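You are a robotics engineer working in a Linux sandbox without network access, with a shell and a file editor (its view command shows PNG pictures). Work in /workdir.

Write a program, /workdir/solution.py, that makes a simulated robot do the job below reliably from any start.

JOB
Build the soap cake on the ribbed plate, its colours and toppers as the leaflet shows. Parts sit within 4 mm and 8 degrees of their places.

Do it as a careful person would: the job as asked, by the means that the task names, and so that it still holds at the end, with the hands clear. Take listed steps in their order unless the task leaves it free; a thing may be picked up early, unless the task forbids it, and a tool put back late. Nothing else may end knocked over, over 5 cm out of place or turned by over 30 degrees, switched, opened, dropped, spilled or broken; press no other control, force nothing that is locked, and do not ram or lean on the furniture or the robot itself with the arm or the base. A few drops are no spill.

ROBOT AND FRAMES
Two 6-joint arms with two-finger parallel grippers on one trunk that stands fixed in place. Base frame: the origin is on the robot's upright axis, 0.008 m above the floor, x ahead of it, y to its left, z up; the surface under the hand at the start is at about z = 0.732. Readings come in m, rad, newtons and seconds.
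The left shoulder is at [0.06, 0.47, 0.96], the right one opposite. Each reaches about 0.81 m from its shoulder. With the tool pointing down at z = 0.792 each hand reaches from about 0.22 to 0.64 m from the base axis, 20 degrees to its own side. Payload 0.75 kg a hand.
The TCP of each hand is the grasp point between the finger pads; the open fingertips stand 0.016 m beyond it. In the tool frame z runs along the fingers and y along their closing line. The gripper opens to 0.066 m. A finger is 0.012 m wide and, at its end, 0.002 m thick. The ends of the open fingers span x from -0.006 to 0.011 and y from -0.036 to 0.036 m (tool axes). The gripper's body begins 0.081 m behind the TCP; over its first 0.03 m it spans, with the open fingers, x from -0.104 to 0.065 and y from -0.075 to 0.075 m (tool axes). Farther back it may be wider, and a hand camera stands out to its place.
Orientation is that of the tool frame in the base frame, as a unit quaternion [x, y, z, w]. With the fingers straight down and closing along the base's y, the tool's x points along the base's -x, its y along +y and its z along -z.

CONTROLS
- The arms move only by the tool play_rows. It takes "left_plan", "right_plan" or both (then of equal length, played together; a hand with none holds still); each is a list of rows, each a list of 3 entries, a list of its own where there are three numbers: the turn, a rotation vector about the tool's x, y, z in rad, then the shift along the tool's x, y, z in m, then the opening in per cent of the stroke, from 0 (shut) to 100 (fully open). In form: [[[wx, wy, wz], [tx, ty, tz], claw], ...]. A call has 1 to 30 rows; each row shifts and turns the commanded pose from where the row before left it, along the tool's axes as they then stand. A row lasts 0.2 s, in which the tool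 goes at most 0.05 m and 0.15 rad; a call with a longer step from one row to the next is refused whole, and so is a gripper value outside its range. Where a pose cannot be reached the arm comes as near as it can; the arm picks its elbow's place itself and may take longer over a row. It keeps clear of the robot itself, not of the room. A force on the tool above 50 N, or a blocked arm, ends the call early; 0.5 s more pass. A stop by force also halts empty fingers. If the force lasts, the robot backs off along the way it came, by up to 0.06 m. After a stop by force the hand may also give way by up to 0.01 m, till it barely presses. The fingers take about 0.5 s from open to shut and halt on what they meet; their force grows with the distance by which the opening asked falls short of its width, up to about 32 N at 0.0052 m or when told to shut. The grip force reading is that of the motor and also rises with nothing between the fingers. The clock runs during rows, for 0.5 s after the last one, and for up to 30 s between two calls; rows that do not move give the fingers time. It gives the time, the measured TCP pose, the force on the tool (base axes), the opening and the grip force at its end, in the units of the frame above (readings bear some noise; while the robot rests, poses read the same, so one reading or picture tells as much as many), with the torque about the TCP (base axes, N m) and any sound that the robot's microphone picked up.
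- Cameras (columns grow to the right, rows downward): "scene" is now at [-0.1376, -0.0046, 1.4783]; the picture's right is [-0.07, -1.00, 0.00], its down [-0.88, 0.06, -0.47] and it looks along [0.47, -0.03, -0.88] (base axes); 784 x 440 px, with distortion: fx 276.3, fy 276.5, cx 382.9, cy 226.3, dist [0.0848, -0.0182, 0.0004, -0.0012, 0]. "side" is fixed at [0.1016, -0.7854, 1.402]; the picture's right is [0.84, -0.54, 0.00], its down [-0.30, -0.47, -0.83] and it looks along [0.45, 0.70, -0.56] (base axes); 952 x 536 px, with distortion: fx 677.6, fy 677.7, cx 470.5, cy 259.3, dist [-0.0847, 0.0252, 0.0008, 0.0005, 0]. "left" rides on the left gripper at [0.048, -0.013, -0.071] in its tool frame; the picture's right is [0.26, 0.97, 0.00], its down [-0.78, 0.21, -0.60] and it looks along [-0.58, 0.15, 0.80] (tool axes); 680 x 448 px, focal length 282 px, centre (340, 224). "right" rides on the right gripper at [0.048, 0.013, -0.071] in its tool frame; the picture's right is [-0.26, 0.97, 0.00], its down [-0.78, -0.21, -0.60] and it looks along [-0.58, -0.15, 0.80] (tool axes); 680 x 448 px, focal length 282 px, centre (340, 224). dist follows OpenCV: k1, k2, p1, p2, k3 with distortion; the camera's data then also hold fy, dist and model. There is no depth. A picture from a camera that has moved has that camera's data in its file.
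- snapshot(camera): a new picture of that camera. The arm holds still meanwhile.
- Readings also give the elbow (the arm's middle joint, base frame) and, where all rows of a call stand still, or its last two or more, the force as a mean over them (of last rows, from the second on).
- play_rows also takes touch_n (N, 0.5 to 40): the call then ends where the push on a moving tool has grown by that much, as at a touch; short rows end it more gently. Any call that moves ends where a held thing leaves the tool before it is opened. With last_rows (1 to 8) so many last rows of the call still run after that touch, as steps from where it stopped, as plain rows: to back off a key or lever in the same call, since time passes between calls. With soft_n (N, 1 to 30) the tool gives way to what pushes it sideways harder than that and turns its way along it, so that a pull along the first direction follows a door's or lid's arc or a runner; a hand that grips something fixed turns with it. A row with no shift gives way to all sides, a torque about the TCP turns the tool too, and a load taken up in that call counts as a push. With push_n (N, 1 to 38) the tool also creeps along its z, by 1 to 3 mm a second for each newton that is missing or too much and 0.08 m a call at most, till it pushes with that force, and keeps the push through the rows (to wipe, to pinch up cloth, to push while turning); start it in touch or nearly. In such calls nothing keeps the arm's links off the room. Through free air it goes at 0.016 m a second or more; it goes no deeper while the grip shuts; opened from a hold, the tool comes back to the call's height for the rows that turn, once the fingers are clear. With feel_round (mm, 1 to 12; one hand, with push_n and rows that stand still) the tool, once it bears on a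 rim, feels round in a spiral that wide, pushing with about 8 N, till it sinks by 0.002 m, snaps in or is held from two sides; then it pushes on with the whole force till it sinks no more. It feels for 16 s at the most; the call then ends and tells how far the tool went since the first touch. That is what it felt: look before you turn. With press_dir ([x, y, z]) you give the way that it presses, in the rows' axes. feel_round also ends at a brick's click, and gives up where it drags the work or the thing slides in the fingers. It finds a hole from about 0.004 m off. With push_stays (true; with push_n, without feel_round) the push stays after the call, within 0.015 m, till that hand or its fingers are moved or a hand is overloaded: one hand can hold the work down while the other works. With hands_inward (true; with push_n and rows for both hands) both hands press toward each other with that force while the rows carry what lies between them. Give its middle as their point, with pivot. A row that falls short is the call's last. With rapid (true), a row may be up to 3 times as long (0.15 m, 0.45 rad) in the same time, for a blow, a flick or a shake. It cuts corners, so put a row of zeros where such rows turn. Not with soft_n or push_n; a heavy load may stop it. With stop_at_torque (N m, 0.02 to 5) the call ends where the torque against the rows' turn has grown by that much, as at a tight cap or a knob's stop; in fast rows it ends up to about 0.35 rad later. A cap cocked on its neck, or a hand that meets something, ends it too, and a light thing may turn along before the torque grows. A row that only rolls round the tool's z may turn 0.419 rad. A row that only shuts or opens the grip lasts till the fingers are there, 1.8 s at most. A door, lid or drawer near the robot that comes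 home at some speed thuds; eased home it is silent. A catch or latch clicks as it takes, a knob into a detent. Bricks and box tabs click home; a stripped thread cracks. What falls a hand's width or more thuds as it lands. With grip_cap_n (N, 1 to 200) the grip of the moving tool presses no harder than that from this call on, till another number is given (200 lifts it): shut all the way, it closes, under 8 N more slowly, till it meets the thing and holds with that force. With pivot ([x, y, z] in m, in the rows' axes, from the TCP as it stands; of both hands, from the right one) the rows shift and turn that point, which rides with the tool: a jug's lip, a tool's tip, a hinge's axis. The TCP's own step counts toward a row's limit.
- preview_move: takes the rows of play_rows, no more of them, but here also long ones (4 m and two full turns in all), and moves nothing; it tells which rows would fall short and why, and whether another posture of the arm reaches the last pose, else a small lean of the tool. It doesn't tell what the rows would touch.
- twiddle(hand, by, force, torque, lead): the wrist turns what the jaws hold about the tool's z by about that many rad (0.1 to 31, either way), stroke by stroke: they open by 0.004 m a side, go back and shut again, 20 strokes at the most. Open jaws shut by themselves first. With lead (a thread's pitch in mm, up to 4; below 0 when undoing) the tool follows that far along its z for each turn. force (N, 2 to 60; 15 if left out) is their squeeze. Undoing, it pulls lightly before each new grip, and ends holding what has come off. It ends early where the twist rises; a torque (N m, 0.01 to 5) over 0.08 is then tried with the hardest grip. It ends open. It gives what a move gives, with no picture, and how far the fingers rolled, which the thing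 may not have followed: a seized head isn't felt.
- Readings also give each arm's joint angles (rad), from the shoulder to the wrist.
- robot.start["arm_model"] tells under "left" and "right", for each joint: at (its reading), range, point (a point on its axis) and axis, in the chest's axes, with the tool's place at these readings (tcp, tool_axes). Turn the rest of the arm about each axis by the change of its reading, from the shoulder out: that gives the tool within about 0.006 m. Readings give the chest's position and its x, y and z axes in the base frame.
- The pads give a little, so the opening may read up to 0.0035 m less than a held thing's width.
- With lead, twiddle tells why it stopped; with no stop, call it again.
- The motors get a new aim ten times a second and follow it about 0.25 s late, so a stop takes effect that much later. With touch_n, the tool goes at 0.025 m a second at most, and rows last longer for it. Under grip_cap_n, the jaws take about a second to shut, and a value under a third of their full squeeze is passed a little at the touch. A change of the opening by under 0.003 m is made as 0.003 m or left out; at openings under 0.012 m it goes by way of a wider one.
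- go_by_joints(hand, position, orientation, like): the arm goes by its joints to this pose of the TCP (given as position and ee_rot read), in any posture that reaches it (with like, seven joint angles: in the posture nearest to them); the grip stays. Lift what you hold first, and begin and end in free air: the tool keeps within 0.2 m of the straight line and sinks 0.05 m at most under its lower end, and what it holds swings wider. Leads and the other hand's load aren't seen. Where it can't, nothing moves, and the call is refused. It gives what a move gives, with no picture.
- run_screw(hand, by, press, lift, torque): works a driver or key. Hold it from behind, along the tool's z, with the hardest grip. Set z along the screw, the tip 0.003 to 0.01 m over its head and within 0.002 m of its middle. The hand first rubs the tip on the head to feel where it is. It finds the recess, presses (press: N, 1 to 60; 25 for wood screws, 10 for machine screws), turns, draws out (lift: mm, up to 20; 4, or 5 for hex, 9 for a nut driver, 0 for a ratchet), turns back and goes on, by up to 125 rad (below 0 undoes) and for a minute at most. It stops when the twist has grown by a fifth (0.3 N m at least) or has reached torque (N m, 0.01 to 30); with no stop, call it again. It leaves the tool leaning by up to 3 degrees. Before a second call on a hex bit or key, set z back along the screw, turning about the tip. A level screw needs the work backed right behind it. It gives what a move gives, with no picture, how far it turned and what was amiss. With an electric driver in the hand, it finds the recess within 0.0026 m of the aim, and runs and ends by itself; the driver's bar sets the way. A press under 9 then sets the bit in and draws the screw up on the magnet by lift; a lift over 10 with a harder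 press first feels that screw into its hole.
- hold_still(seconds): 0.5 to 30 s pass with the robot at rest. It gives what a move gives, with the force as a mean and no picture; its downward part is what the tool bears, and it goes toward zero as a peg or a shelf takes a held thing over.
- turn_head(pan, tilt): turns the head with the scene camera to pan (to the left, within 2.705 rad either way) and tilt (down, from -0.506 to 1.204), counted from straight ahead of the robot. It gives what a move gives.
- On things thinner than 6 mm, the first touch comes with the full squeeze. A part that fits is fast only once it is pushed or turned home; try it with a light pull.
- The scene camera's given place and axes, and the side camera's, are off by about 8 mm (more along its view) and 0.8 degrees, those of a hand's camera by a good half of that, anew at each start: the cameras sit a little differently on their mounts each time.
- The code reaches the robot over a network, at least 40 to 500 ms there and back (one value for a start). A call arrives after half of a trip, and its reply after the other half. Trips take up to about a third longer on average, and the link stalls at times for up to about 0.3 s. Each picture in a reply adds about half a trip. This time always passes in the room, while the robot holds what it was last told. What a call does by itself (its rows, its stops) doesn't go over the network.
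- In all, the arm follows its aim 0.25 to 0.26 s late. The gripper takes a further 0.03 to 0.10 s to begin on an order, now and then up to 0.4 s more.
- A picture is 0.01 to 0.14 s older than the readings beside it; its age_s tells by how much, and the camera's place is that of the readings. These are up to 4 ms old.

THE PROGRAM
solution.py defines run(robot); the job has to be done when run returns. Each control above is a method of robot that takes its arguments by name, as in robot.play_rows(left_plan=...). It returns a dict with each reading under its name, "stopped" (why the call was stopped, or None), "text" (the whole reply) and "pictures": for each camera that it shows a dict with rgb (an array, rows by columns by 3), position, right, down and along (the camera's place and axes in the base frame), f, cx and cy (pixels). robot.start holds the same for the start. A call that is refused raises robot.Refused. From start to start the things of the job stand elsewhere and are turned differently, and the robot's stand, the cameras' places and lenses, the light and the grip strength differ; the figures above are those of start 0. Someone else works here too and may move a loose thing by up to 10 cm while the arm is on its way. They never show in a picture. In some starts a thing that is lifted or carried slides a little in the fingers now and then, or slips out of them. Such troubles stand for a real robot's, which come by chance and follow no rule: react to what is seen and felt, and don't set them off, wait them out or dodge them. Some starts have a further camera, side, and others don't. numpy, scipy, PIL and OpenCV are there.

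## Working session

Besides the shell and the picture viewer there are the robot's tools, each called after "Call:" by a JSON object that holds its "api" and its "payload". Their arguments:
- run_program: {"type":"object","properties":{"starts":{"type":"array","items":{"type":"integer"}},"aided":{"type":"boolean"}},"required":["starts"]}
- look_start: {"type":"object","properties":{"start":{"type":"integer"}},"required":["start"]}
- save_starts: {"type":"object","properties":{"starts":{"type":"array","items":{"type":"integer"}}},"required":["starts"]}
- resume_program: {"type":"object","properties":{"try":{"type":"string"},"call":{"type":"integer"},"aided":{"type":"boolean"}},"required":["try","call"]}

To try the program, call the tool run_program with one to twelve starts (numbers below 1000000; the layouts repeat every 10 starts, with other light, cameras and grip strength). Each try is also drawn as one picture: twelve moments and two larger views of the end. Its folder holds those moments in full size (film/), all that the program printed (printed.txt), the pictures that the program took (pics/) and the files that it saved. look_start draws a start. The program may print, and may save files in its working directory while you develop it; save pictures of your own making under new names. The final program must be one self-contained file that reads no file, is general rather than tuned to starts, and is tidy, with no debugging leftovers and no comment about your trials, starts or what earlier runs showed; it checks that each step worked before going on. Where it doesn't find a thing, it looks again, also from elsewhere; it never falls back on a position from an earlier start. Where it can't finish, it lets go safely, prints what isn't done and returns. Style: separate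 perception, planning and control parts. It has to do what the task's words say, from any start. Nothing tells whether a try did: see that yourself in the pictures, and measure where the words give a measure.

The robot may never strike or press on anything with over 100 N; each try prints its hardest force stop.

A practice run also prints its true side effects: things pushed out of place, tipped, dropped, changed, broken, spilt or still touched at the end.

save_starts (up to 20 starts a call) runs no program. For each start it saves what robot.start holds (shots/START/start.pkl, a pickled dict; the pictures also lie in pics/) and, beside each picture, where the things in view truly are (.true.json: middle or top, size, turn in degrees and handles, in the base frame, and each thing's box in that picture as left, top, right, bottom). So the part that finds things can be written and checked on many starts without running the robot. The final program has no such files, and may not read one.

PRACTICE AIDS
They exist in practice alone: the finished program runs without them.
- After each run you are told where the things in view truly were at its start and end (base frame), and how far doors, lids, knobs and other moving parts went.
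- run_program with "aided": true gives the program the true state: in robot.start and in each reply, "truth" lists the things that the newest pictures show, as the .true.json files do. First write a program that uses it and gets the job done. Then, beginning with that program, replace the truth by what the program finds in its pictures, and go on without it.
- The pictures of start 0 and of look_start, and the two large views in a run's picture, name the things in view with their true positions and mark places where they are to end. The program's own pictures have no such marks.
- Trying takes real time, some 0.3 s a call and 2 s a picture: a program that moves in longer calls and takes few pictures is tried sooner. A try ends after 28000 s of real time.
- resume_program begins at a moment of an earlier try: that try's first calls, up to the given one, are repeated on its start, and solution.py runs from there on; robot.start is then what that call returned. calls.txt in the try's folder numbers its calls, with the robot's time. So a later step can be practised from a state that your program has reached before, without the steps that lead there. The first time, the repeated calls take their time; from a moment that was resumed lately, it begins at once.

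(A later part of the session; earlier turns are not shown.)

```bash
cd /workdir && cat src/80_job.py exp/dev.py exp/x5.py exp/mocks.sh
```

```text
# =============================================================================
# The job
# =============================================================================

TRIES_PER_PLACE = 24


class Job:
    """Goes through the leaflet's steps, always starting from what the cameras have shown."""

    def __init__(self, robot):
        self.world = World()
        self.body = Body(robot, self.world)
        self.scout = Scout(self.body)
        self.handler = Handler(self.body, self.scout)
        self.steps = []
        self.errands = []       # where to try to bring the held part, before it is put aside
        self.examined = None    # the blocked part, once a close look has made sure how it lies
        self.rescues = Counter()

    def open_places(self):
        """The unfilled places of the first step that is not finished."""
        for step in self.steps:
            places = [place for place in step if place not in self.world.built]
            if places:
                return places
        return []

    def fetch(self, places):
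        """Take a part for one of the places, or do what brings that nearer."""
        world, kind = self.world, places[0].kind
        if not world.parts(kind):
            self.scout.search(kind)
        part, place = pair_up(self.body.models, world, world.parts(kind), places)[0]
        try:
            self.errands = [place, place]
            self.handler.take(part, place)
        except Blocked:
            part = min(world.parts(kind), key=lambda other: length(other.centre - part.centre))
            self.errands, examined, self.examined = [], self.examined, None
            if part is examined:
                self.handler.make_way(part, place)
            else:
                self.examined = self.scout.examine(part, [self.scout.close_up(part)])

    def rescue(self, part):
        """Take a part early, to put it where it stays within reach."""
        self.rescues[part.kind] += 1
        self.errands = []
        if part.seen_from > 0.3:
            self.scout.examine(part, [self.scout.close_up(part)])
        else:
            self.handler.take(part, None)

    def advance(self):
        world, places = self.world, self.open_places()
        if world.unsure:
            self.scout.inspect()
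        elif world.held:
            place = self.errands.pop() if self.errands else None
            self.handler.deliver(place if place in places else None)
        else:
            for part in parts_to_rescue(self.body.models, world, self.steps):
                if self.rescues[part.kind] < 5:
                    return self.rescue(part)
            self.fetch(places)

    def recover(self):
        """After trouble, take stock anew; a part that has slipped out may be in its place."""
        self.handler.get_clear()
        self.scout.survey()
        places = self.open_places()
        if places and not self.world.held:
            on_table = [part for part in self.world.parts(places[0].kind) if not self.world.on_cake(part)]
            if len(on_table) < len(places):
                self.world.unsure.update(places)

    def build(self):
        """Fill all places; it is done when a last inspection has found every part in its own."""
        world, tries, troubled, inspected = self.world, Counter(), False, False
        while self.open_places() or world.unsure or not inspected:
            if not (self.open_places() or inspected):
                world.unsure = set(world.built)
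            inspected = not self.open_places()
            tries[len(world.built)] += not world.held or troubled
            if tries[len(world.built)] > TRIES_PER_PLACE:
                raise Trouble("there is no headway after many tries")
            try:
                if troubled:
                    self.recover()
                self.advance()
                troubled = False
            except (Trouble, self.body.robot.Refused) as trouble:
                print(f"Looking again: {trouble}.")
                troubled = True

    def wind_up(self):
        """Leave with empty hands, clear of the work."""
        for _ in range(4):
            with suppress(Trouble, self.body.robot.Refused):
                self.handler.get_clear()
                if self.world.held:
                    self.handler.deliver(None)
                return self.body.park()

    def run(self):
        try:
            for arm in self.body.arms.values():
                arm.get_in_step()
            self.scout.get_bearings()
            self.steps = self.scout.read_leaflet()
            self.build()
            print("The cake is built.")
        except (Trouble, self.body.robot.Refused) as trouble:
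            undone = [str(place) for step in self.steps for place in step
                      if place not in self.world.built or place in self.world.unsure]
            print(f"Stopping: {trouble}. Not done: {', '.join(undone) or 'the whole cake'}.")
        self.wind_up()


def run(robot):
    Job(robot).run()


# ---- development only: logging ----
import pickle as _pk, time as _tm, traceback as _tb, sys as _sys
np.set_printoptions(linewidth=200,suppress=True,precision=3)
class _D: fits=[]; log=[]; job=None; n=0; truth=None; marks=[]
class _Rec:
    def __init__(s,r): s._r=r; s.start=r.start; s.Refused=r.Refused; _D.log=[('start',{},{k:v for k,v in r.start.items() if k!='pictures'})]; _D.n=0; _D.marks=[]
    def __getattr__(s,name):
        def call(**kw):
            w=_D.job.world
            if _D.log[-1][0]=='snapshot' and getattr(_D,'view',None) is not None:
                v=_D.view; _D.marks.append(dict(n=_D.n,where=_D.where,pose=v.pose,light=getattr(v,'light',None),scale=w.scale,level=w.level,things=[(t.shape.name,t.colour,t.pose,'held' if t in w.held else 'cake' if t in w.cake else 'loose') for t in w.things if t is not w.leaflet],tool=v.fingers[0].pose if v.fingers else None))
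            _D.n+=1
            try: r=getattr(s._r,name)(**kw)
            except s.Refused as e: _D.log.append((name,kw,str(e))); _p('REFUSED',name,e); raise
            c=dict(r); c['pictures']={k:{a:b for a,b in p.items() if a!='rgb'} for k,p in r.get('pictures',{}).items()}
            if name=='snapshot':
                _D.where='/'.join(f.name for f in _tb.extract_stack()[:-1] if f.name not in('call','look','run','build','advance','<module>','w') and f.filename.split('/')[-1][:2] in('so','60','70','75','80','<s'))
                if type(s._r).__name__=='Mock': cv2.imwrite('%03d_%s.png'%(_D.n,kw['camera']),r['pictures'][kw['camera']]['rgb'][:,:,::-1])
            if r.get('stopped'): _p('STOP',r['stopped'])
            _D.log.append((name,kw,c)); return r
        return call
def _p(*a): print('[%d]'%_D.n,*a,flush=True)
def _six(P): return (untwist(P)*np.r_[[1/DEG]*3,[1e3]*3]).round(1)
def _wrap(cls,name,before=None,after=None):
    f=getattr(cls,name) if cls else globals()[name]
    def w(*a,**k):
        b=before(*a,**k) if before else None; r=f(*a,**k)
        if after: after(r,b,*a,**k)
        return r
    setattr(cls,name,w) if cls else globals().__setitem__(name,w)
def _sd(s): return 'None' if s is None else '%s fam%s skew%d lean%d cost%.1f q%s'%(s.side,s.grasp.family[0],s.grasp.skew,s.grasp.lean,s.cost,s.q.round(2))
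_wrap(Job,'run',before=lambda s:setattr(_D,'job',s))
_wrap(View,'__init__',before=lambda s,*a,**k:setattr(_D,'view',s))
_wrap(None,'calibrate',after=lambda r,b,*a:_p('calib',r[0][:3,3],'yaw %.1f'%(heading(r[0][:,0])/DEG),'scale %.3f'%(r[1]*_D.job.world.scale),len(r[2]),'misfit',np.percentile(r[2],[50,75,100]).round(1)))
_wrap(LeafletReader,'steps',after=lambda r,b,s:_p('steps',r and ' '.join(p[0].colour+''.join(str(x.slot)[0] for x in p) for p in r)))
_wrap(Handler,'take',before=lambda s,part,place,*a,**k:_p('TAKE',place,part.kind,part.centre,'tilt %d'%(tilt_of(part.pose)/DEG)))
_wrap(Transfer,'take',after=lambda r,b,s:_p('  plan',_sd(r)))
_wrap(Transfer,'put',after=lambda r,b,*a:_p('  put',r[1],_sd(r[0])))
_wrap(Arm,'align',before=lambda *a,**k:_D.n,after=lambda r,b,*a,**k:_p('    align',(r*1e3).round(1),_D.n-b))
_wrap(Arm,'grip',after=lambda r,b,s:_p('  grip %.1f'%(s.width*1e3)))
_wrap(None,'fit',after=lambda *a,**k:_fit(*a,**k))
_wrap(None,'find_in_hand',before=lambda v,p,*a:p.pose,after=lambda r,b,v,p,t,*a:_p('    inhand',bool(r),_six(shift(-PAD)@inv(t)@p.pose@inv(b)@t@shift(PAD)),'sup %.2f'%_D.fit.support,_D.fit.count))
def _rel():
    w=_D.job.world; g=getattr(_D,'place',None)
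    return _six(inv(w.seat(g))@least_move(w.held[0].shape,w.seat(g),w.held[0].pose)@w.seat(g)) if w.held and g else ''
_wrap(Handler,'insert',before=lambda s,a,st,p:setattr(_D,'place',p))
_wrap(World,'track_cake',before=lambda s,*a:s.plate.pose,after=lambda r,b,s,*a:s.held and _p('    cake',_six(inv(b)@s.plate.pose),'sup %.2f'%_D.fit.support,_D.fit.count,'part',_rel()))
def _fit(r,b,v,T,*a,**k): _D.fit=r; _D.fits.append((r,T[0],T[0].pose)); del _D.fits[:-200]
def _judged(r,seat,w,v,p):
    f,t,P=_D.fits[0]
    if r is not None: _p('  JUDGE',p.name,p.slot,r,_six(inv(seat)@least_move(t.shape,seat,P)@seat),'sup %.2f'%f.support,f.shown)
_wrap(World,'judge',before=lambda w,v,p:(_D.fits.clear(),w.seat(p))[1],after=_judged)
_wrap(None,'best_fit',before=lambda *a,**k:_D.fits.clear(),after=lambda r,b,*a,**k:setattr(_D,'fit',max((f[0] for f in _D.fits),key=lambda f:f.closeness)))
_wrap(Scout,'survey',after=lambda r,b,s:_p('survey',s.world.plate.pose[:3,3],dict(Counter(t.shape.name for t in s.world.loose))))
_wrap(Scout,'get_bearings',after=lambda r,b,s:_p('stock',dict(Counter(t.shape.name for t in s.world.loose))))
_run=run
def run(robot):
    t0=_tm.process_time(); _D.view=None
    try: _run(_Rec(robot))
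    except Exception: _tb.print_exc(file=_sys.stdout)
    finally: _pk.dump((_D.log,_D.marks),open('log.pkl','wb')); _p('cpu %.0f'%(_tm.process_time()-t0))
_wrap(None,'best_shove',after=lambda r,b,m,w,T,s:_p('SHOVE',T[0].kind,T[0].centre,r and (r[0],r[1].round(2),(r[3]-r[2])[:3,3])))
_run2=run; _print=print; _D.said=[]; _D.res=[]
def print(*a,**k):
    if str(a[0])[:1]!='[': _D.said.append('%d %s'%(_D.n,str(a[0]).replace('Looking again: ','')[:48]))
    _print(*a,**k)
def run(robot):
    _run2(robot)
    if type(robot).__name__!='Mock': _print(' '*3000); _print(' | '.join(_D.said[-14:]),' '.join(_D.res),'calls',_D.n)
_land=Mock.land
def _land2(s,t):
    _land(s,t)
    if t.shape.name=='swirl' and sum(o.seated for o in s.things)==int(os.environ.get('AT',10)) and not hasattr(s,'boom'):
        s.boom=1; W=[o for o in s.things if o.shape.name=='wedge']
        for i,d in zip(s.rng.permutation(8),(.015,.016,.009,.1)):
            w=W[i]; b=w.pose; w.seated=False; w.pose=w.pose@shift(d*X)
            w.pose=at_rest(w.shape,w.pose,s.z) if d>.05 else w.pose@about(-.028*X,turn(1,-8*DEG))
            for o in s.things:
                if o.shape.name in HEADS and o.seated and length((o.pose-b)[:2,3])<.005: o.pose=w.pose@inv(b)@o.pose; o.rides=w; o.rel=inv(w.pose)@o.pose
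        print('   ** boom')
Mock.land=_land2
_reply=Mock.reply
def _reply2(s,*a):
    for o in s.things:
        if any(m.held is o for m in s.M.values()): o.rides=None
        if getattr(o,'rides',None): o.pose=o.rides.pose@o.rel
    return _reply(s,*a)
Mock.reply=_reply2
#!/bin/sh
# usage: exp/mocks.sh A,B C,D [drop] [move]
cd /workdir; a=$1; b=$2; shift 2
(timeout 560 python3 exp/mock.py $a "$@" > /tmp/a.txt 2>&1 & timeout 560 python3 exp/mock.py $b "$@" > /tmp/b.txt 2>&1; wait)
cat /tmp/a.txt /tmp/b.txt | grep -E -v "align|inhand True|cake \[|JUDGE.*True|TAKE|plan [lr]|put |grip|steps|calib|stock|survey|is built" | cut -c1-170 | uniq -w 14 | head -90
```

```bash
cd /workdir && cat src/40_survey.py
```

```text
# =============================================================================
# Perception: what lies where
# =============================================================================

PARTS = {"pink": ["wedge", "rose"], "purple": ["wedge"], "yellow": ["wedge"], "green": ["wedge"],
         "brown": ["core"], "red": ["berry"], "white": ["swirl"]}
RACKS = ["rack of 4", "rack of 5"]
KINDS = {"wood": RACKS, **PARTS}
WORK_AREA = np.array([[0.12, -0.9], [1.05, 0.9]])
WORK_MIDDLE = np.array([0.48, 0, 0.735])    # roughly; the true level is measured


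def blobs(mask, least=6):
    """Patches of a mask, the largest first, each as its pixels."""
    count, index, stats, _ = cv2.connectedComponentsWithStats(mask.astype(np.uint8))
    for number in sorted(range(1, count), key=lambda n: -stats[n, 4]):
        left, top, width, height, area = stats[number]
        if area >= least:
            patch = index[top:top + height, left:left + width] == number
            yield np.argwhere(patch)[:, ::-1] + [left, top]


def table_outline(view):
    table = cv2.morphologyEx(view.labels["table"].astype(np.uint8), cv2.MORPH_OPEN, None)
    return cv2.convexHull(next(blobs(table), np.zeros((1, 2))).astype(np.int32))[:, 0]


def covered_table(view):
    """Where something stands before the table, within the table's outline."""
    within = cv2.fillConvexPoly(np.zeros(view.size[::-1], np.uint8), table_outline(view), 1)
    return cv2.erode(within, None, iterations=3) > view.labels["table"]


def move_to_pixel(thing, view, pixel):
    thing.pose = shift(view.on_level(pixel, thing.centre[2]) - thing.centre) @ thing.pose


def stand_on(thing, eye, level):
    """Give a thing of unknown size the size at which it stands on the table; returns the factor."""
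    factor = (eye[2] - level) / (eye[2] - thing.pose[2, 3])
    thing.shape = thing.shape.scaled(factor)
    thing.pose = shift((thing.pose[:3, 3] - eye) * (factor - 1)) @ thing.pose
    return factor


def find_leaflet(view, level):
    """The leaflet, from the largest notch in the table's outline."""
    white = cv2.morphologyEx(view.labels["white"].astype(np.uint8), cv2.MORPH_CLOSE, None)
    sheets = cv2.morphologyEx(white * covered_table(view), cv2.MORPH_OPEN, None)
    for pixels in islice(blobs(sheets, 300), 3):
        def border(axis, pick, keep):
            at = np.unique(pixels[:, axis])[keep]
            return siegelslopes([pick(pixels[pixels[:, axis] == a, 1 - axis]) for a in at], at)

        slope, start = border(0, max, slice(5, -5))
        sides = border(1, min, slice(1, -3)), border(1, max, slice(1, -3))
        ends = [np.linalg.solve([[-slope, 1], [1, -lean]], [start, at]) for lean, at in sides]
        left, right = view.on_level(np.add(ends, [[-0.5, 0.5], [0.5, 0.5]]), level)
        if 0.28 < length(left - right) < 0.65:
            pose = shift((left + right) / 2) @ turn(2, heading(left - right) - np.pi / 2)
            leaflet = Thing(leaflet_shape(length(left - right)), "white", pose)
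            if fit([view], [leaflet], [], doubt(0.2, 1, 5, 1), 5).count > 40:
                return leaflet
    return None


def rest_doubt(thing, level, height):
    """How far off the pose of a part at rest may be."""
    perched = thing.corners[:, 2].min() > level + 4 * MM
    return doubt(8 if perched or thing.toppled else 0.3, 12, 5, 4 if perched else height)


def find_in_hand(view, part, tool, others):
    """Fit a held part, which may have slid or swung between the fingers; tells if it is there."""
    axes = np.kron(np.eye(2), tool[:3, :3])
    prior = axes @ np.diag([1.5 * DEG, 3 * DEG, 2 * DEG, 1 * MM, 1 * MM, 1 * MM]) ** 2 @ axes.T
    across, guesses = unit(np.cross(tool[:3, 1], part.pose[:3, 2])), []
    cants, swing_odds = ((0, -12, 12, -24, 24), 0.75) if part.shape.name in HEADS else ((0,), 0.9)
    for drop, angle, cant in product((0, 5, 11), (0, -15, 15, -35, 35), cants):
        swung = twist(np.r_[(angle * tool[:3, 1] + cant * across) * DEG, 0, 0, 0])
        guesses.append((about(carry(tool, PAD), swung) @ shift(-drop * MM * Z),
                        0.9 ** np.count_nonzero([drop, cant]) * (swing_odds if angle else 1)))
    return best_fit([view], [part], others, guesses, prior, 9)


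class World:
    """All that is known of the table."""

    def __init__(self):
        self.scale, self.level = 1.0, WORK_MIDDLE[2]
        self.shapes = kit_shapes(self.scale)
        self.plate = Thing(self.shapes["plate"], "white", shift(WORK_MIDDLE))
        self.leaflet = None
        self.table = None       # corners of the part of the table top that the head sees
        self.loose = []         # parts that are not yet in their places, and the racks
        self.held = []          # the part in a hand, if there is one
        self.built = {}         # the part in each filled place
        self.unsure = set()     # places that need a look to tell whether they are well filled
        self.refuted = []       # parts that a close look has shown not to be there

    def rescale(self, factor):
        self.scale *= factor
        self.shapes = kit_shapes(self.scale)
        self.plate.shape = self.shapes["plate"]

    @property
    def cake(self):
        return [self.plate, *self.built.values()]

    @property
    def things(self):
        return [*self.cake, *self.loose, *self.held] + ([self.leaflet] if self.leaflet else [])

    def table_spots(self, spacing, inset=0.05):
        """A grid of points on the table top."""
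        spots = np.array(list(product(*(np.arange(*span, spacing) for span in WORK_AREA.T),
                                      [self.level])))
        edges = ConvexHull(self.table[:, :2]).equations
        return spots[(spots[:, :2] @ edges[:, :2].T + edges[:, 2]).max(1) < -inset]

    def others(self, thing):
        return [other for other in self.things if other is not thing]

    def parts(self, kind):
        return [thing for thing in self.loose if thing.kind == kind]

    def on_cake(self, part):
        return length((part.centre - self.plate.centre)[:2]) < self.plate.shape.radius

    def forget(self, thing):
        self.loose = [other for other in self.loose if other is not thing]

    def below(self, place):
        """The place of the part that carries a topper."""
        return next(other for other in self.built if other.slot == place.slot and other.name not in HEADS)

    def seat(self, place):
        """The pose of a part that sits in its place."""
        size = self.scale * MM
        if place.name in HEADS:
            carrier = self.built[self.below(place)]
            return carrier.pose @ shift((carrier.shape.height - PEG["height"] * size) * Z)
        floor = self.plate.pose @ shift(PLATE["floor"] * size * Z)
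        if place.name == "wedge":
            return floor @ turn(2, place.slot * np.pi / 4) @ shift(WEDGE["hole_at"] * size * X)
        return floor

    def vacate(self, place):
        """Count a place as not filled, and so those that can only be filled after it."""
        for other in [*self.built, *self.unsure]:
            above = other.slot == place.slot and other.name in HEADS
            in_the_way = other.slot is None and place.name == "wedge"
            if in_the_way and other in self.built:
                self.loose.append(self.built[other])
            if other == place or above or in_the_way:
                self.built.pop(other, None)
                self.unsure.discard(other)

    def move_cake(self, plate_pose):
        move = plate_pose @ inv(self.plate.pose)
        for thing in self.cake:
            thing.pose = move @ thing.pose

    def level_cake(self):
        self.move_cake(at_rest(self.plate.shape, self.plate.pose, self.level))

    def fit_cake(self, view, guesses, prior, reach, **limits):
        before, firm = self.plate.pose, [thing for thing in self.cake if thing.shape.name not in HEADS]
        found = best_fit([view], firm, self.things, guesses, prior, reach, **limits)
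        for topper in set(self.cake) - set(firm):
            topper.pose = self.plate.pose @ inv(before) @ topper.pose
        return found

    def track_cake(self, view):
        """Measure the cake in a close look; tells whether it is about where and as it was."""
        guesses = [(np.eye(4), 1)] + [(shift(5 * MM * way), 0.95) for way in ring(6)]
        shaken = sum(place.name == "wedge" for place in self.unsure & set(self.built)) > 1
        return self.fit_cake(view, guesses, doubt(0.3, 1.5, 2, 2), 9, enough=0.4 if shaken else 0.55)

    def check_cake(self, view):
        if not self.track_cake(view):
            self.unsure.update(self.built)
            raise Trouble("the cake is not where it was, or not as it was")

    def find_cake(self, view, height_doubt=3):
        """Look for the plate, with what stands on it, anywhere in a picture."""
        before, evidence = self.plate.pose, plate_evidence(view, self.plate)
        for part in self.built.values():
            evidence[view.labels[part.colour]] = 1
        evidence[(evidence > 0) & ~covered_table(view) | view.mask([self.leaflet])] = 0
        whole = Shape("cake", [Solid(carry(inv(before), thing.corners)) for thing in self.cake], [])
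        probe = Thing(whole, "white", before)
        for reach in (250, 20):
            move_to_pixel(probe, view, slide(view, probe, evidence, reach)[0])
        guesses = [(probe.pose @ turn(2, yaw) @ inv(before), 0.95 + 0.05 * np.cos(yaw))
                   for yaw in np.arange(0, 360 if self.built else 45, 11.25) * DEG]
        found = self.fit_cake(view, guesses, doubt(0.5, 8, 15, height_doubt), 7, enough=0.35, plenty=1)
        if not self.built:
            yaw = heading(self.plate.pose[:, 0])
            self.move_cake(self.plate.pose @ turn(2, wrap(yaw, np.pi / 4) - yaw))
        return found

    def judge(self, view, place):
        """Whether a close look shows a place well filled; None if it shows too little of it."""
        seat = self.seat(place)
        part = Thing(self.shapes[place.name], place.colour, seat, length(seat[:3, 3] - view.eye))
        others = [thing for thing in self.things
                  if thing.kind != place.kind or length(thing.centre - part.centre) > 0.02]
        result = fit([view], [part], others, doubt(1.5, 3, 2, 1.5), 8)
        top = seat @ shift(part.shape.height * Z)
        miss = untwist(inv(top) @ least_move(part.shape, seat, part.pose) @ top)
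        if result.shown < 22:
            return None
        if not (result.good and length(miss[3:]) < 4 * MM and length(miss[:3]) < 7 * DEG):
            return False
        part.pose = seat
        fit([view], [part], others, doubt(0.3, 2, 1.5, 0.3), 8)
        self.loose = [thing for thing in self.loose if thing in others]
        self.built[place] = part
        self.unsure.discard(place)
        return True

    def credit(self, place):
        """How many looks may speak against a place before it no longer counts as filled."""
        if place not in self.built:
            return 0
        return 2 if np.isinf(self.built[place].seen_from) else 5

    def grounds(self, view, pixel, above):
        """Heights of the surfaces on which a thing seen at this pixel could stand."""
        spot = view.on_level(pixel, self.level + above)
        inside = (spot[:2] > WORK_AREA[0]).all() and (spot[:2] < WORK_AREA[1]).all()
        levels = [self.level] if inside and view.shows(spot[None], self.things, -MM)[0] else []
        for thing in self.things:
            if thing is not self.leaflet and thing.shape.name not in HEADS:
                top = thing.corners[:, 2].max()
                spot = view.on_level(pixel, top + above)
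                if (thing.distance(spot - (above + 2 * MM) * Z) < 3 * MM
                        and view.shows(spot[None], self.things, -MM)[0]
                        and all(abs(top - level) > 4 * MM for level in levels)):
                    levels.append(top)
        return levels

    def recognise(self, view, colour, pixels, evidence):
        """The thing that explains a patch of colour best, if any does."""
        middle, guesses, breadth = pixels.mean(0), [], 3 if len(pixels) > 1500 else 1
        for name in KINDS[colour]:
            shape = self.shapes[name]
            for level in self.grounds(view, middle, shape.height * 0.45):
                spot = view.on_level(middle, level + shape.height * 0.45)
                zoom = view.f / ((spot - view.eye) @ view.pose[:3, 2])
                if not 0.4 < len(pixels) / (shape.radius * shape.height * zoom ** 2) < 15:
                    continue
                reach = np.ptp(pixels, axis=0).max() / 2 + 3
                for face, poses in enumerate(shape.rests(36 if name in RACKS else 18)):
                    things = [Thing(shape, colour, shift([*spot[:2], level]) @ pose) for pose in poses]
                    slid = [(*slide(view, thing, evidence, reach), face, thing) for thing in things]
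                    guesses += sorted(slid, key=lambda guess: -guess[1])[:(1 if face else 3) * breadth]
        enough = max([0.45] + [score - 0.2 for _, score, _, _ in guesses])
        best, best_worth = None, 0
        for pixel, score, face, thing in guesses:
            if score >= enough:
                move_to_pixel(thing, view, pixel)
                reach = 5 * MM * view.f / length(thing.centre - view.eye)
                if breadth > 1:
                    pixel, score = slide(view, thing, evidence, 2 * reach)
                    move_to_pixel(thing, view, pixel)
                result = self.settle(view, thing, reach)
                worth = result.closeness + score + 0.3 * result.hole + 0.5 * thing.seen_from * (face == 0)
                worth -= 0.1 * (thing.corners[:, 2].min() > self.level + 5 * MM)
                framed = view.frames(view.project(thing.corners)).mean()
                if result.good and worth > best_worth and framed > (0.9 if thing.shape.name in HEADS else 0.6):
                    best, best_worth = thing, worth
        return best

    def settle(self, view, thing, reach):
        """Fit a thing that lies at rest, letting it tilt only where the picture asks for that."""
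        if thing.shape.name in RACKS and not view.fingers:
            result = fit([view], [thing], self.things, doubt(0.3, 5, 20, 20), reach + 4)
            stand_on(thing, view.eye, self.level)
        else:
            result = fit([view], [thing], self.things, rest_doubt(thing, self.level, 1.2), reach + 2)
        thing.seen_from = length(thing.centre - view.eye)
        return result

    def presence(self, view, thing):
        """Share of a thing's place in the picture that has its colour; None if it is hidden."""
        corners = thing.shape.solids[0].corners
        mix = np.random.default_rng(0).dirichlet(np.full(len(corners), 2 / len(corners)), 60)
        points = carry(thing.pose, mix @ corners)
        points = points[view.shows(points, self.others(thing), 0)]
        column, row = view.project(points).round().astype(int).T
        counts = {colour: label[row, column].sum() for colour, label in view.labels.items()}
        return counts[thing.colour] / sum(counts.values()) if sum(counts.values()) > 40 else None

    def find_again(self, views, part):
        """A part as the last of some close looks shows it; the others settle how a topper lies."""
        self.forget(part)
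        self.review(views[-1])
        found = min(self.parts(part.kind), key=lambda thing: length(thing.centre - part.centre), default=None)
        if found and length(found.centre - part.centre) < 0.04:
            if part.shape.name in HEADS:
                self.orient(views, found)
            return found
        if part.colour == "white":      # against other white things, only its outline shows
            found = replace(part, seen_from=length(part.centre - views[-1].eye))
            self.orient(views, found)
            result = self.settle(views[-1], found, 3)
            if result.support > 0.7 and result.count > 30 and (self.presence(views[-1], found) or 0) > 0.8:
                self.loose.append(found)
                return found
        self.refuted.append(part)
        raise Trouble(f"the {part.shape.name} is not where it was seen")

    def explained(self, view, known):
        """Where the colour in a picture is that of a known thing, or the white of the room."""
        spots = self.table_spots(0.02, inset=0.01)
        spots = np.vstack([spots, spots - 0.08 * X])
        spots = spots[((spots - view.eye) @ view.pose[:3, 2] > 0.01) & ~PLATFORM.hides(view.eye, spots, 0)]
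        room = np.ones(view.size[::-1], np.uint8)
        if len(spots):
            cv2.fillConvexPoly(room, cv2.convexHull(view.project(spots).astype(np.int32)), 0)
        above_bands = [replace(thing, pose=thing.pose @ shift(0.7 * thing.shape.height * Z)
                               @ np.diag([1, 1, 0.3, 1]))
                       for place, thing in self.built.items() if place.name not in HEADS]
        explained = (view.mask(known, grow=1) | (room > 0)) & ~view.mask(above_bands) & view.labels["white"]
        for colour, names in KINDS.items():
            alike = [thing for thing in known if thing.colour == colour and thing.shape.name in names]
            explained |= view.mask(alike, grow=1) & view.labels[colour]
        return explained

    def ground_under(self, thing):
        """Height of the surface that a thing most likely rests on."""
        lowest = np.r_[thing.centre[:2], thing.corners[:, 2].min()]
        tops = [other.corners[:, 2].max() for other in self.others(thing) if other.distance(lowest) < 0.015]
        return min([self.level, *tops], key=lambda top: abs(top - lowest[2]))

    def orient(self, views, topper):
        """Settle how a topper lies, from its outline in some close looks and from its height."""
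        others, ground = self.others(topper), np.r_[topper.centre[:2], self.ground_under(topper)]
        evidence = [np.float32(view.labels[topper.colour] & ~self.explained(view, others))
                    - view.labels["table"] for view in views]

        def worth(guess):
            upright = tilt_of(guess.pose) < DEG
            closeness = fit(views, [guess], others, doubt(0.5 if upright else 12, 12, 5, 2), 10).closeness
            cover = np.mean([slide(view, guess, each, 0, halo=14)[1] for view, each in zip(views, evidence)])
            hovering = abs(guess.corners[:, 2].min() - ground[2])
            return 1.5 * closeness + cover - 12 * hovering + 0.13 * upright

        best = max((replace(topper, pose=shift(ground) @ pose) for pose in np.vstack(topper.shape.rests(16))),
                   key=worth)
        topper.pose = at_rest(topper.shape, best.pose, ground[2])

    def review(self, view):
        """Check the known things against a picture, and add those that are new in it."""
        doubtful = []
        for thing in self.loose:
            presence, distance = self.presence(view, thing), length(thing.centre - view.eye)
            if presence is None or distance > (0.35 if view.fingers else 2):
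                continue
            if presence < 0.25:
                self.forget(thing)
            elif presence < 0.6 or distance < max(thing.seen_from, 0.22):
                kept = replace(thing)
                result = self.settle(view, thing, 5 * MM * view.f / distance)
                if result.support < 0.75 or result.hole < 0.4 or kept.seen_from > 0.4 > distance:
                    self.forget(thing)
                    doubtful.append(thing if result.good else kept)
        self.discover(view)
        self.loose += [thing for thing in doubtful
                       if not any(other.colour == thing.colour and other.distance(thing.centre) < 0.01
                                  for other in self.loose)]

    def discover(self, view):
        explained = self.explained(view, self.things)
        for colour in PARTS if view.fingers else KINDS:
            fresh = view.labels[colour] & ~explained
            fresh = cv2.morphologyEx(fresh.astype(np.uint8), cv2.MORPH_OPEN, None)
            bridged = cv2.dilate(fresh * np.uint8(colour != "white"), None, iterations=6)
            for pixels in blobs(fresh | (bridged & view.labels["white"]), 9):
                for _ in range(3):
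                    pixels = pixels[fresh[pixels[:, 1], pixels[:, 0]] > 0]
                    evidence = fresh.astype(np.float32) - view.labels["table"]
                    thing = len(pixels) >= 9 and self.recognise(view, colour, pixels, evidence)
                    if not thing:
                        break
                    explained |= view.mask([thing], grow=2) & view.labels[colour]
                    fresh[explained] = 0
                    self.add(thing, view)

    def add(self, thing, view):
        """Take in a newly seen thing, unless a closer look has shown otherwise."""
        rivals = [other for other in self.things
                  if min(other.distance(thing.centre), thing.distance(other.centre)) < 3 * MM]
        refuted = any(other.kind == thing.kind and length(other.centre - thing.centre) < 0.012
                      for other in self.refuted)
        if thing.seen_from > 0.45 and (view.fingers or refuted):
            return
        if all(other in self.loose and other.shape.name not in RACKS
               and other.seen_from > 0.8 * thing.seen_from for other in rivals):
            self.loose = [other for other in self.loose if other not in rivals] + [thing]
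```

```bash
cd /workdir && cat src/60_control.py exp/ed.py
```

```text
# =============================================================================
# Control: moving the arms and the head
# =============================================================================

class Lag:
    """Learns how far beyond its goal each joint has to be commanded.

    That is the sum of a drifting offset, a share of the joint's load, and its friction.
    """
    NOISE = np.array([1.7, 3.5, 3, 3, 3, 3]) * 1e-3

    def __init__(self):
        self.terms = np.transpose([[0, -7, 0, 0, 0, 0], [0, -2, -2, 0, 0, 0],
                                   [1.5, 15, 5, 1, 1, 1]]) * 1e-3
        spread = np.transpose([[4, 6, 5, 4, 4, 4], [0, 1, 1.5, 0, 0, 0], [1, 4, 3, 1, 1, 1]]) * 1e-3
        self.doubt = spread[:, :, None] ** 2 * np.eye(3)

    def predict(self, torque, way):
        return self.terms[:, 0] + self.terms[:, 1] * torque + self.terms[:, 2] * way

    def learn(self, torque, way, lag, travelled):
        self.doubt[:, 0, 0] += 0.0007 ** 2 + 0.003 ** 2 * travelled
        causes = np.column_stack([np.ones(6), torque, way])
        spread = np.einsum("jab,jb->ja", self.doubt, causes)
        gain = spread * ((np.abs(way) == 1) / ((spread * causes).sum(1) + self.NOISE ** 2))[:, None]
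        self.terms += gain * (lag - self.predict(torque, way)).clip(-0.02, 0.02)[:, None]
        self.doubt -= gain[:, :, None] * spread[:, None]


class Arm:
    """One arm. Its poses are true ones; it works out what the motors have to be told."""

    def __init__(self, robot, side):
        self.robot, self.side = robot, side
        self.model, self.lag = ArmModel(side, robot.start), Lag()
        self.light = None                   # how its camera sees colours
        self.load = self.in_hand = None     # the held part, and its pose in the tool frame
        self.opening = STROKE
        self.read(robot.start)
        self.command, self.in_step, self.parked = self.q, False, False

    def read(self, reply):
        position, quaternion, joints, self.width = (
            reply[f"{self.side}_{name}"] for name in ("position", "ee_rot", "joint angles", "grip_width"))
        pose = shift(position)
        pose[:3, :3] = Rotation.from_quat(quaternion).as_matrix()
        self.update(self.model.sharpen(np.delete(joints, 2) * self.model.signs, pose, 2e-3, 3e-4))

    def update(self, q):
        self.q, self.tool = q, self.model.tool(q)
        if self.load:
            self.load.pose = self.tool @ self.in_hand

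    def look(self):
        picture = self.robot.snapshot(camera=self.side)["pictures"][self.side]
        self.update(self.model.sharpen(self.q, camera_pose(picture) @ inv(self.model.mount), 3e-4, 1e-4))
        fingers = Thing(fingers_shape(self.width), "white", self.tool)
        return View(picture, self.model.camera(self.q), self.light, fingers)

    def play(self, commands, **options):
        rows, claw = [], float(np.clip(100 * self.opening / STROKE, 0, 100))
        for command in np.clip(commands, JOINT_MIN, JOINT_MAX):
            stride = length((self.model.nominal(command) - self.model.nominal(self.command))[:3, 3])
            count = int(max(stride / 0.035, np.abs(command - self.command).sum() / 0.145)) + 2
            poses = np.array([self.model.nominal(q) for q in np.linspace(self.command, command, count)])
            steps = [untwist(step).tolist() for step in inv(poses[:-1]) @ poses[1:]]
            rows += [[step[:3], step[3:], claw] for step in steps]
            self.command = command
        rows += [[[0] * 3, [0] * 3, claw]] * 3      # time for the arm to come to rest
        self.parked = False
        for first in range(0, len(rows), 30):
            reply = self.robot.play_rows(**{f"{self.side}_plan": rows[first:first + 30]}, **options)
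            self.read(reply)
            if reply["stopped"]:
                self.command = self.q + self.lag.predict(self.model.gravity(self.q), 0)
                self.in_step = False
                raise Trouble(f"the {self.side} arm was stopped: {reply['stopped']}")

    def get_in_step(self):
        """Rows are relative, so the commanded pose has to be set anew once it is in doubt."""
        pose = self.model.nominal(self.command)
        with suppress(self.robot.Refused):
            reply = self.robot.go_by_joints(
                hand=self.side, position=pose[:3, 3].tolist(),
                orientation=Rotation.from_matrix(pose[:3, :3]).as_quat().tolist(),
                like=np.insert(self.command * self.model.signs, 2, 0).tolist())
            self.read(reply)
            self.in_step = not reply["stopped"]

    def follow(self, path, free=True):
        """Go through some postures; `free` tells that the hand touches nothing at the end."""
        start, way, commands = self.q, np.zeros(6), []
        for before, q in zip([start, *path], path):
            way, torque = np.clip(way + (q - before) / 0.001, -1, 1), self.model.gravity(q)
            commands.append(q + self.lag.predict(torque, way))
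        self.play(commands)
        if free:
            self.lag.learn(torque, way, self.command - self.q, length(self.q - start))
            self.in_step &= np.abs(self.q - path[-1]).max() < 0.03

    def line_to(self, tool, point=PAD):
        """Postures that take a point of the tool along a straight line."""
        spin = untwist(inv(self.tool) @ tool) * [1, 1, 1, 0, 0, 0]
        way = carry(tool, point) - carry(self.tool, point)
        path = [self.q]
        for share in np.linspace(0, 1, int(length(way) / (8 * MM) + length(spin) / 0.1) + 2)[1:]:
            pose = shift(share * way) @ self.tool @ about(point, twist(share * spin))
            path.append(self.model.solve(pose, path[-1], point))
        return path[1:]

    def glide(self, tool, point=PAD, free=True):
        self.follow(self.line_to(tool, point), free)

    def align(self, tool, point, tolerance, tries=5):
        """Glide, and correct till the point is in place; gives what it still misses by."""
        for _ in range(tries):
            self.glide(tool, point)
            miss = carry(self.tool, point) - carry(tool, point)
            if length(miss * [1, 1, 0.4]) < tolerance:
                break
        return miss

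    def rise(self, height):
        self.glide(shift(height * Z) @ self.tool)

    def squeeze(self, force):
        self.play([self.command], grip_cap_n=force)

    def grip(self):
        """Shut the fingers gently, then firmly."""
        self.opening = 0
        self.squeeze(6)
        self.squeeze(20)

    def release(self):
        self.load, self.opening = None, opening_for(self.width, taking=False)
        self.play([self.command])


class Body:
    """Both arms and the head. One arm works at a time, and the other waits aside."""

    def __init__(self, robot, world):
        self.robot, self.world = robot, world
        self.arms = {side: Arm(robot, side) for side in ("left", "right")}
        self.models = [arm.model for arm in self.arms.values()]
        self.head_error, self.head_light = np.eye(4), None

    def move(self, arm, q):
        load = carry(arm.in_hand, arm.load.shape.corners) if arm.load else ()
        arm.follow(route(arm.model, arm.q, q, max(arm.width, arm.opening),
                         self.world.others(arm.load), self.world.level, load))
        if not arm.in_step:
            arm.get_in_step()

    def park(self, but=None):
        for arm in self.arms.values():
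            if arm is not but and not arm.parked:
                spot = [0.27, 0.62 * arm.model.outward, self.world.level + 0.18]
                self.move(arm, arm.model.postures(tool_pose(spot, 0, 0)))
                arm.parked = True

    def travel(self, arm, q):
        self.park(but=arm)
        self.move(arm, q)

    def look_from(self, side, q):
        self.travel(self.arms[side], q)
        return self.arms[side].look()

    def overview(self, pan=0.0, tilt=0.85):
        """The head camera's view of the table, with both arms out of the way."""
        self.park()
        self.robot.turn_head(pan=pan, tilt=tilt)
        picture = self.robot.snapshot(camera="scene")["pictures"]["scene"]
        view = View(picture, camera_pose(picture) @ self.head_error)
        if not self.world.built:        # only the bare plate tells how white looks
            self.head_light = measure_light([view], self.world.plate.centre, 0.26)
        view.balance(self.head_light)
        return view


import glob
def sub(prefix,*pairs):
    f=glob.glob(f'/workdir/src/{prefix}*.py')[0]; s=open(f).read()
    for a,b in zip(pairs[::2],pairs[1::2]):
        assert s.count(a)==1,(s.count(a),a); s=s.replace(a,b)
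    open(f,'w').write(s)
def cut(prefix,a,b,new=''):
    f=glob.glob(f'/workdir/src/{prefix}*.py')[0]; s=open(f).read(); assert s.count(a)==1,(a,s.count(a)); i=s.index(a); j=s.index(b,i+1) if b else len(s); open(f,'w').write(s[:i]+new+s[j:]); return s[i:j]
```

```bash
cd /workdir && ls; ls -d */ | head -30; cat exp/pr.sh exp/ev.sh; ls runs 2>/dev/null | tail -30
```

```text
__pycache__
bak
build.sh
exp
pics
runs
shots
solution.py
src
start0
view
__pycache__/
bak/
exp/
pics/
runs/
shots/
src/
start0/
view/
#!/bin/sh
# usage: exp/pr.sh RUN START [from] [to]
f=$(ls -d /workdir/runs/$(printf %03d $1)_start$2)/printed.txt
awk -v a=${3:-0} -v b=${4:-99999} '{ if (match($0,/^\[[0-9]+\]/)) n=substr($0,2,RLENGTH-2)+0; if (n>=a && n<=b) print }' $f
#!/bin/sh
/workdir/exp/pr.sh "$@" | grep -E -v "align|inhand True|cake \[|JUDGE.*True|TAKE|plan [lr]|put True|grip |steps|STOP" | cut -c1-${W:-130}
014_start24
014_start25
014_start26
014_start27
014_start28
015_start18
015_start3
015_start9
016_start0
016_start3
016_start5
016_start8
017_start0
017_start7
017_start8
017_start9
018_start0
018_start7
018_start8
018_start9
019_start30
019_start31
019_start32
019_start33
019_start34
019_start35
019_start36
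019_start37
019_start38
019_start39
```

```bash
cd /workdir && grep -H "JUDGE.*False" runs/01[4-9]*/printed.txt | sed 's#runs/##;s#/printed.txt##' | cut -c1-130 | head -90; grep -c "JUDGE.*True" runs/019*/printed.txt
```

```text
014_start24:[729]   JUDGE core None False [-0.4 -0.8 -0.   2.3 -4.5 -1.4] sup 0.88 34
014_start24:[958]   JUDGE wedge 5 False [ 1.2  7.6  0.1 -3.2 -0.5 -3.7] sup 0.69 35
014_start24:[958]   JUDGE berry 1 False [ 1.  -2.4 -0.   2.4  0.2 -3.3] sup 1.00 40
014_start25:[449]   JUDGE swirl 2 False [-0.  0.  0. -0.  0.  0.] sup 0.00 25
014_start25:[449]   JUDGE swirl 4 False [ 0. -0. -0.  0.  0.  0.] sup 0.00 40
014_start25:[501]   JUDGE swirl 2 False [-0. -0. -0.  0. -0. -0.] sup 0.00 40
014_start25:[512]   JUDGE swirl 2 False [-0.2 -0.1 -0.  -0.2  0.7 -0.4] sup 0.05 39
014_start25:[729]   JUDGE wedge 5 False [ 2.6  3.9 -0.8 -3.4 -1.8 -0.8] sup 0.62 32
014_start25:[729]   JUDGE wedge 0 False [-3.4 -1.6  0.2  1.4  2.   0.5] sup 0.52 58
014_start25:[741]   JUDGE wedge 5 False [ 3.3  0.8 -2.9 -1.6  0.4 -0.2] sup 0.90 30
014_start27:[821]   JUDGE wedge 3 False [-5.4  3.  -0.4 -1.5 -4.3 -4.2] sup 0.80 40
014_start27:[821]   JUDGE swirl 0 False [-0.2 -0.4  0.  -0.4 -4.  -1.1] sup 0.95 40
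014_start27:[834]   JUDGE swirl 0 False [-0.3 -0.2 -0.  -0.7 -3.7 -0.6] sup 0.97 40
014_start27:[839]   JUDGE wedge 6 False [ 3.  -1.2  0.5 -0.8 -0.4  8.4] sup 0.82 38
016_start0:[177]   JUDGE wedge 2 False [-11.9  -0.6   5.    0.7  -1.8   2.9] sup 0.38 90
016_start0:[245]   JUDGE wedge 2 False [ 5.5 -0.   0.6  0.6  0.5  1.9] sup 0.26 93
016_start0:[314]   JUDGE wedge 2 False [-10.7   9.6   6.5  -1.6  -3.7   0.7] sup 0.32 82
016_start0:[389]   JUDGE wedge 2 False [-0.1 -3.5  1.5  0.4 -1.5  1.5] sup 0.36 78
016_start0:[460]   JUDGE wedge 2 False [-11.9  -1.2   3.8   0.6  -1.8   3.1] sup 0.36 91
016_start0:[528]   JUDGE wedge 2 False [ 1.9 -3.5  1.8  1.4 -0.5  0.8] sup 0.26 93
016_start0:[597]   JUDGE wedge 2 False [ 2.2 -1.2  0.7  0.6  0.8  3.4] sup 0.29 105
016_start0:[658]   JUDGE wedge 2 False [-7.   2.6  2.9 -0.3 -2.4  0.3] sup 0.36 66
016_start0:[1730]   JUDGE wedge 7 False [-1.9 -5.2  1.1  5.1 -1.1  1.2] sup 0.53 38
016_start0:[1744]   JUDGE wedge 7 False [-1.2 -5.1  1.   4.9 -0.6  0.8] sup 0.45 38
016_start3:[846]   JUDGE wedge 5 False [-0.8  0.6  1.6  1.2  3.6 -0.7] sup 1.00 37
016_start3:[891]   JUDGE wedge 7 False [ 7.2 -4.  -2.7  5.6  3.   1.3] sup 0.59 46
016_start3:[1080]   JUDGE wedge 1 False [-3.7  9.5  0.4 -2.  -1.1 -1.7] sup 0.82 22
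016_start3:[1080]   JUDGE wedge 0 False [ 2.1 -0.6  0.4 -3.2 -1.4  8.3] sup 0.70 27
016_start3:[1082]   JUDGE wedge 0 False [ 1.9  0.1  0.5 -0.4 -0.   0.8] sup 0.54 26
016_start3:[1084]   JUDGE wedge 0 False [ 0.4 -2.  -1.1 -5.1 -2.4  9.2] sup 0.66 32
016_start3:[1103]   JUDGE wedge 0 False [-0.4  0.  -0.6  0.1  0.3  1. ] sup 0.42 45
016_start3:[1187]   JUDGE wedge 0 False [-5.4  4.   0.8 -3.3 -2.1  5.1] sup 0.64 70
016_start3:[1202]   JUDGE wedge 0 False [ 1.8  0.7  0.4 -3.5 -2.2 12.7] sup 0.74 34
016_start3:[1212]   JUDGE wedge 0 False [ 0.9 -3.2 -0.7 -3.4 -1.2  9.3] sup 0.71 28
016_start3:[1296]   JUDGE wedge 1 False [-1.3  0.4 -4.4 -0.2 -0.6  1. ] sup 0.56 34
016_start3:[1296]   JUDGE wedge 0 False [-6.9  1.5  0.  -1.3 -1.8  2.2] sup 0.67 49
016_start3:[1296]   JUDGE berry 3 False [-0.3 -0.7  0.   0.5  3.6 -0.7] sup 1.00 40
016_start3:[1306]   JUDGE wedge 0 False [-0.1 -6.2 -1.8 -1.4 -1.   9.6] sup 0.63 30
016_start8:[1219]   JUDGE wedge 6 False [ 2.6 -2.2 -0.9 -0.2 -0.3  5.9] sup 0.77 43
017_start0:[899]   JUDGE swirl 4 False [-0.3  0.1 -0.   0.4  1.1  0.1] sup 0.22 37
017_start0:[902]   JUDGE swirl 4 False [-0. -0.  0.  0.  0.  0.] sup 0.00 37
017_start0:[904]   JUDGE swirl 4 False [ 0.  0. -0.  0.  0. -0.] sup 0.00 40
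017_start0:[906]   JUDGE swirl 4 False [ 0. -0. -0. -0.  0. -0.] sup 0.00 40
017_start8:[1199]   JUDGE swirl 4 False [-0.2  0.1 -0.   1.  -0.5  1.6] sup 0.47 38
017_start8:[1205]   JUDGE swirl 4 False [-0.  0. -0.  0.  0.  0.] sup 0.00 40
017_start8:[1207]   JUDGE swirl 4 False [-0.  0.  0.  0.  0.  0.] sup 0.00 40
017_start8:[1209]   JUDGE swirl 4 False [-0.  0.  0.  0.  0.  0.] sup 0.00 40
017_start8:[1308]   JUDGE swirl 4 False [ 0. -0.  0.  0.  0.  0.] sup 0.00 40
017_start8:[1313]   JUDGE swirl 4 False [ 0.  -0.   0.  -0.8 -0.3  0.4] sup 0.05 38
017_start8:[1318]   JUDGE swirl 4 False [-0. -0. -0.  0. -0.  0.] sup 0.00 40
017_start8:[1386]   JUDGE swirl 4 False [ 0.  0. -0.  0.  0.  0.] sup 0.00 38
017_start8:[1388]   JUDGE swirl 4 False [ 0. -0.  0. -0.  0. -0.] sup 0.00 39
017_start8:[1390]   JUDGE swirl 4 False [ 0.  -0.1 -0.  -0.6  0.   0.3] sup 0.03 37
017_start8:[1499]   JUDGE swirl 4 False [ 0.  -0.2  0.  -1.9 -0.3 -0.1] sup 0.19 37
017_start8:[1502]   JUDGE swirl 4 False [ 0.1  0.   0.  -1.8  5.2  1.2] sup 0.25 40
017_start8:[1507]   JUDGE swirl 4 False [-0.  -0.   0.   1.2 -2.   0.1] sup 0.22 37
017_start8:[1512]   JUDGE swirl 4 False [ 0.1 -0.  -0.  -1.4  5.2  1.3] sup 0.23 40
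017_start8:[1707]   JUDGE swirl 6 False [-0.   0.   0.  -0.1 -0.2  0.1] sup 0.21 29
017_start8:[1774]   JUDGE swirl 4 False [-0.  0. -0.  0.  0.  0.] sup 0.00 38
017_start8:[1844]   JUDGE swirl 4 False [-0. -0. -0.  0.  0.  0.] sup 0.00 40
017_start8:[1917]   JUDGE swirl 4 False [ 0. -0. -0. -0.  0.  0.] sup 0.00 40
017_start8:[1981]   JUDGE swirl 4 False [-0. -0. -0.  0. -0.  0.] sup 0.00 40
017_start8:[2045]   JUDGE swirl 4 False [ 0.   0.   0.  -0.2  1.2 -0.1] sup 0.03 40
017_start8:[2123]   JUDGE swirl 4 False [-0.  -0.  -0.   2.7  6.   1.3] sup 0.22 37
017_start8:[2192]   JUDGE swirl 4 False [ 0. -0. -0.  0.  0.  0.] sup 0.00 38
017_start8:[2259]   JUDGE swirl 4 False [ 0.  0. -0.  0.  0. -0.] sup 0.00 40
017_start8:[2333]   JUDGE swirl 4 False [0. 0. 0. 0. 0. 0.] sup 0.00 37
018_start0:[657]   JUDGE swirl 6 False [-0.  -0.   0.   0.1 -0.3 -0.5] sup 0.48 27
018_start0:[662]   JUDGE swirl 6 False [ 0.1  0.1  0.  -1.7  1.7  0.2] sup 0.22 37
018_start0:[667]   JUDGE swirl 6 False [ 0.  -0.  -0.  -1.   1.   0.2] sup 0.28 40
018_start0:[669]   JUDGE swirl 6 False [ 0.  -0.  -0.  -2.   0.2  0.3] sup 0.23 40
018_start0:[1036]   JUDGE swirl 6 False [ 0.4 -0.4  0.  -1.5 -0.   4. ] sup 0.84 38
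018_start0:[1039]   JUDGE swirl 6 False [ 0.1 -0.3 -0.  -6.7  4.4  3.3] sup 0.81 37
018_start0:[1043]   JUDGE swirl 6 False [ 0.2 -0.1  0.  -3.5  4.8  0.7] sup 0.69 36
018_start0:[1048]   JUDGE swirl 6 False [ 0.1 -0.1  0.  -6.9  4.6  3.1] sup 0.84 38
018_start0:[1272]   JUDGE swirl 6 False [ 0.1 -0.2  0.  -3.2 -1.5  4.2] sup 0.89 37
018_start0:[1275]   JUDGE swirl 6 False [ 0.2 -0.1 -0.  -5.1 -0.1  1.4] sup 0.92 37
018_start0:[1277]   JUDGE swirl 6 False [-0.   0.   0.  -4.5 -0.7  0.5] sup 1.00 40
018_start0:[1796]   JUDGE rose None False [ 0.1 -0.1 -0.  -0.6 -0.5 -0.3] sup 0.17 40
018_start0:[1867]   JUDGE rose None False [ 0.1 -0.2  0.  -0.8 -0.6 -0.4] sup 0.23 40
018_start0:[1942]   JUDGE rose None False [ 0.1 -0.1 -0.  -0.5 -0.4 -0.3] sup 0.15 40
018_start0:[2014]   JUDGE rose None False [ 0.2 -0.2  0.  -0.1 -0.5 -0.1] sup 0.28 40
018_start0:[2085]   JUDGE rose None False [ 0.1 -0.2 -0.   0.2  0.2  0.1] sup 0.28 40
018_start0:[2160]   JUDGE rose None False [-0.1 -0.  -0.  -2.   0.5 -0.7] sup 0.25 40
018_start0:[2226]   JUDGE rose None False [-0.   0.  -0.  -0.3  0.6 -0.3] sup 0.12 40
018_start0:[2305]   JUDGE rose None False [ 0.1 -0.2 -0.  -1.   0.2 -0.3] sup 0.28 40
018_start8:[594]   JUDGE swirl 2 False [ 0.2 -0.   0.  -0.5 -0.8  1.8] sup 0.38 37
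018_start8:[597]   JUDGE swirl 2 False [-0.   0.1  0.  -0.4  0.8 -0.2] sup 0.21 39
018_start8:[599]   JUDGE swirl 2 False [-0.  -0.   0.   0.2 -2.9  0.5] sup 0.25 40
018_start8:[601]   JUDGE swirl 2 False [-0.   0.  -0.   0.1  1.6 -0.5] sup 0.15 40
runs/019_start30/printed.txt:16
runs/019_start31/printed.txt:53
runs/019_start32/printed.txt:52
runs/019_start33/printed.txt:54
runs/019_start34/printed.txt:32
runs/019_start35/printed.txt:55
runs/019_start36/printed.txt:53
runs/019_start37/printed.txt:54
runs/019_start38/printed.txt:53
runs/019_start39/printed.txt:50
```

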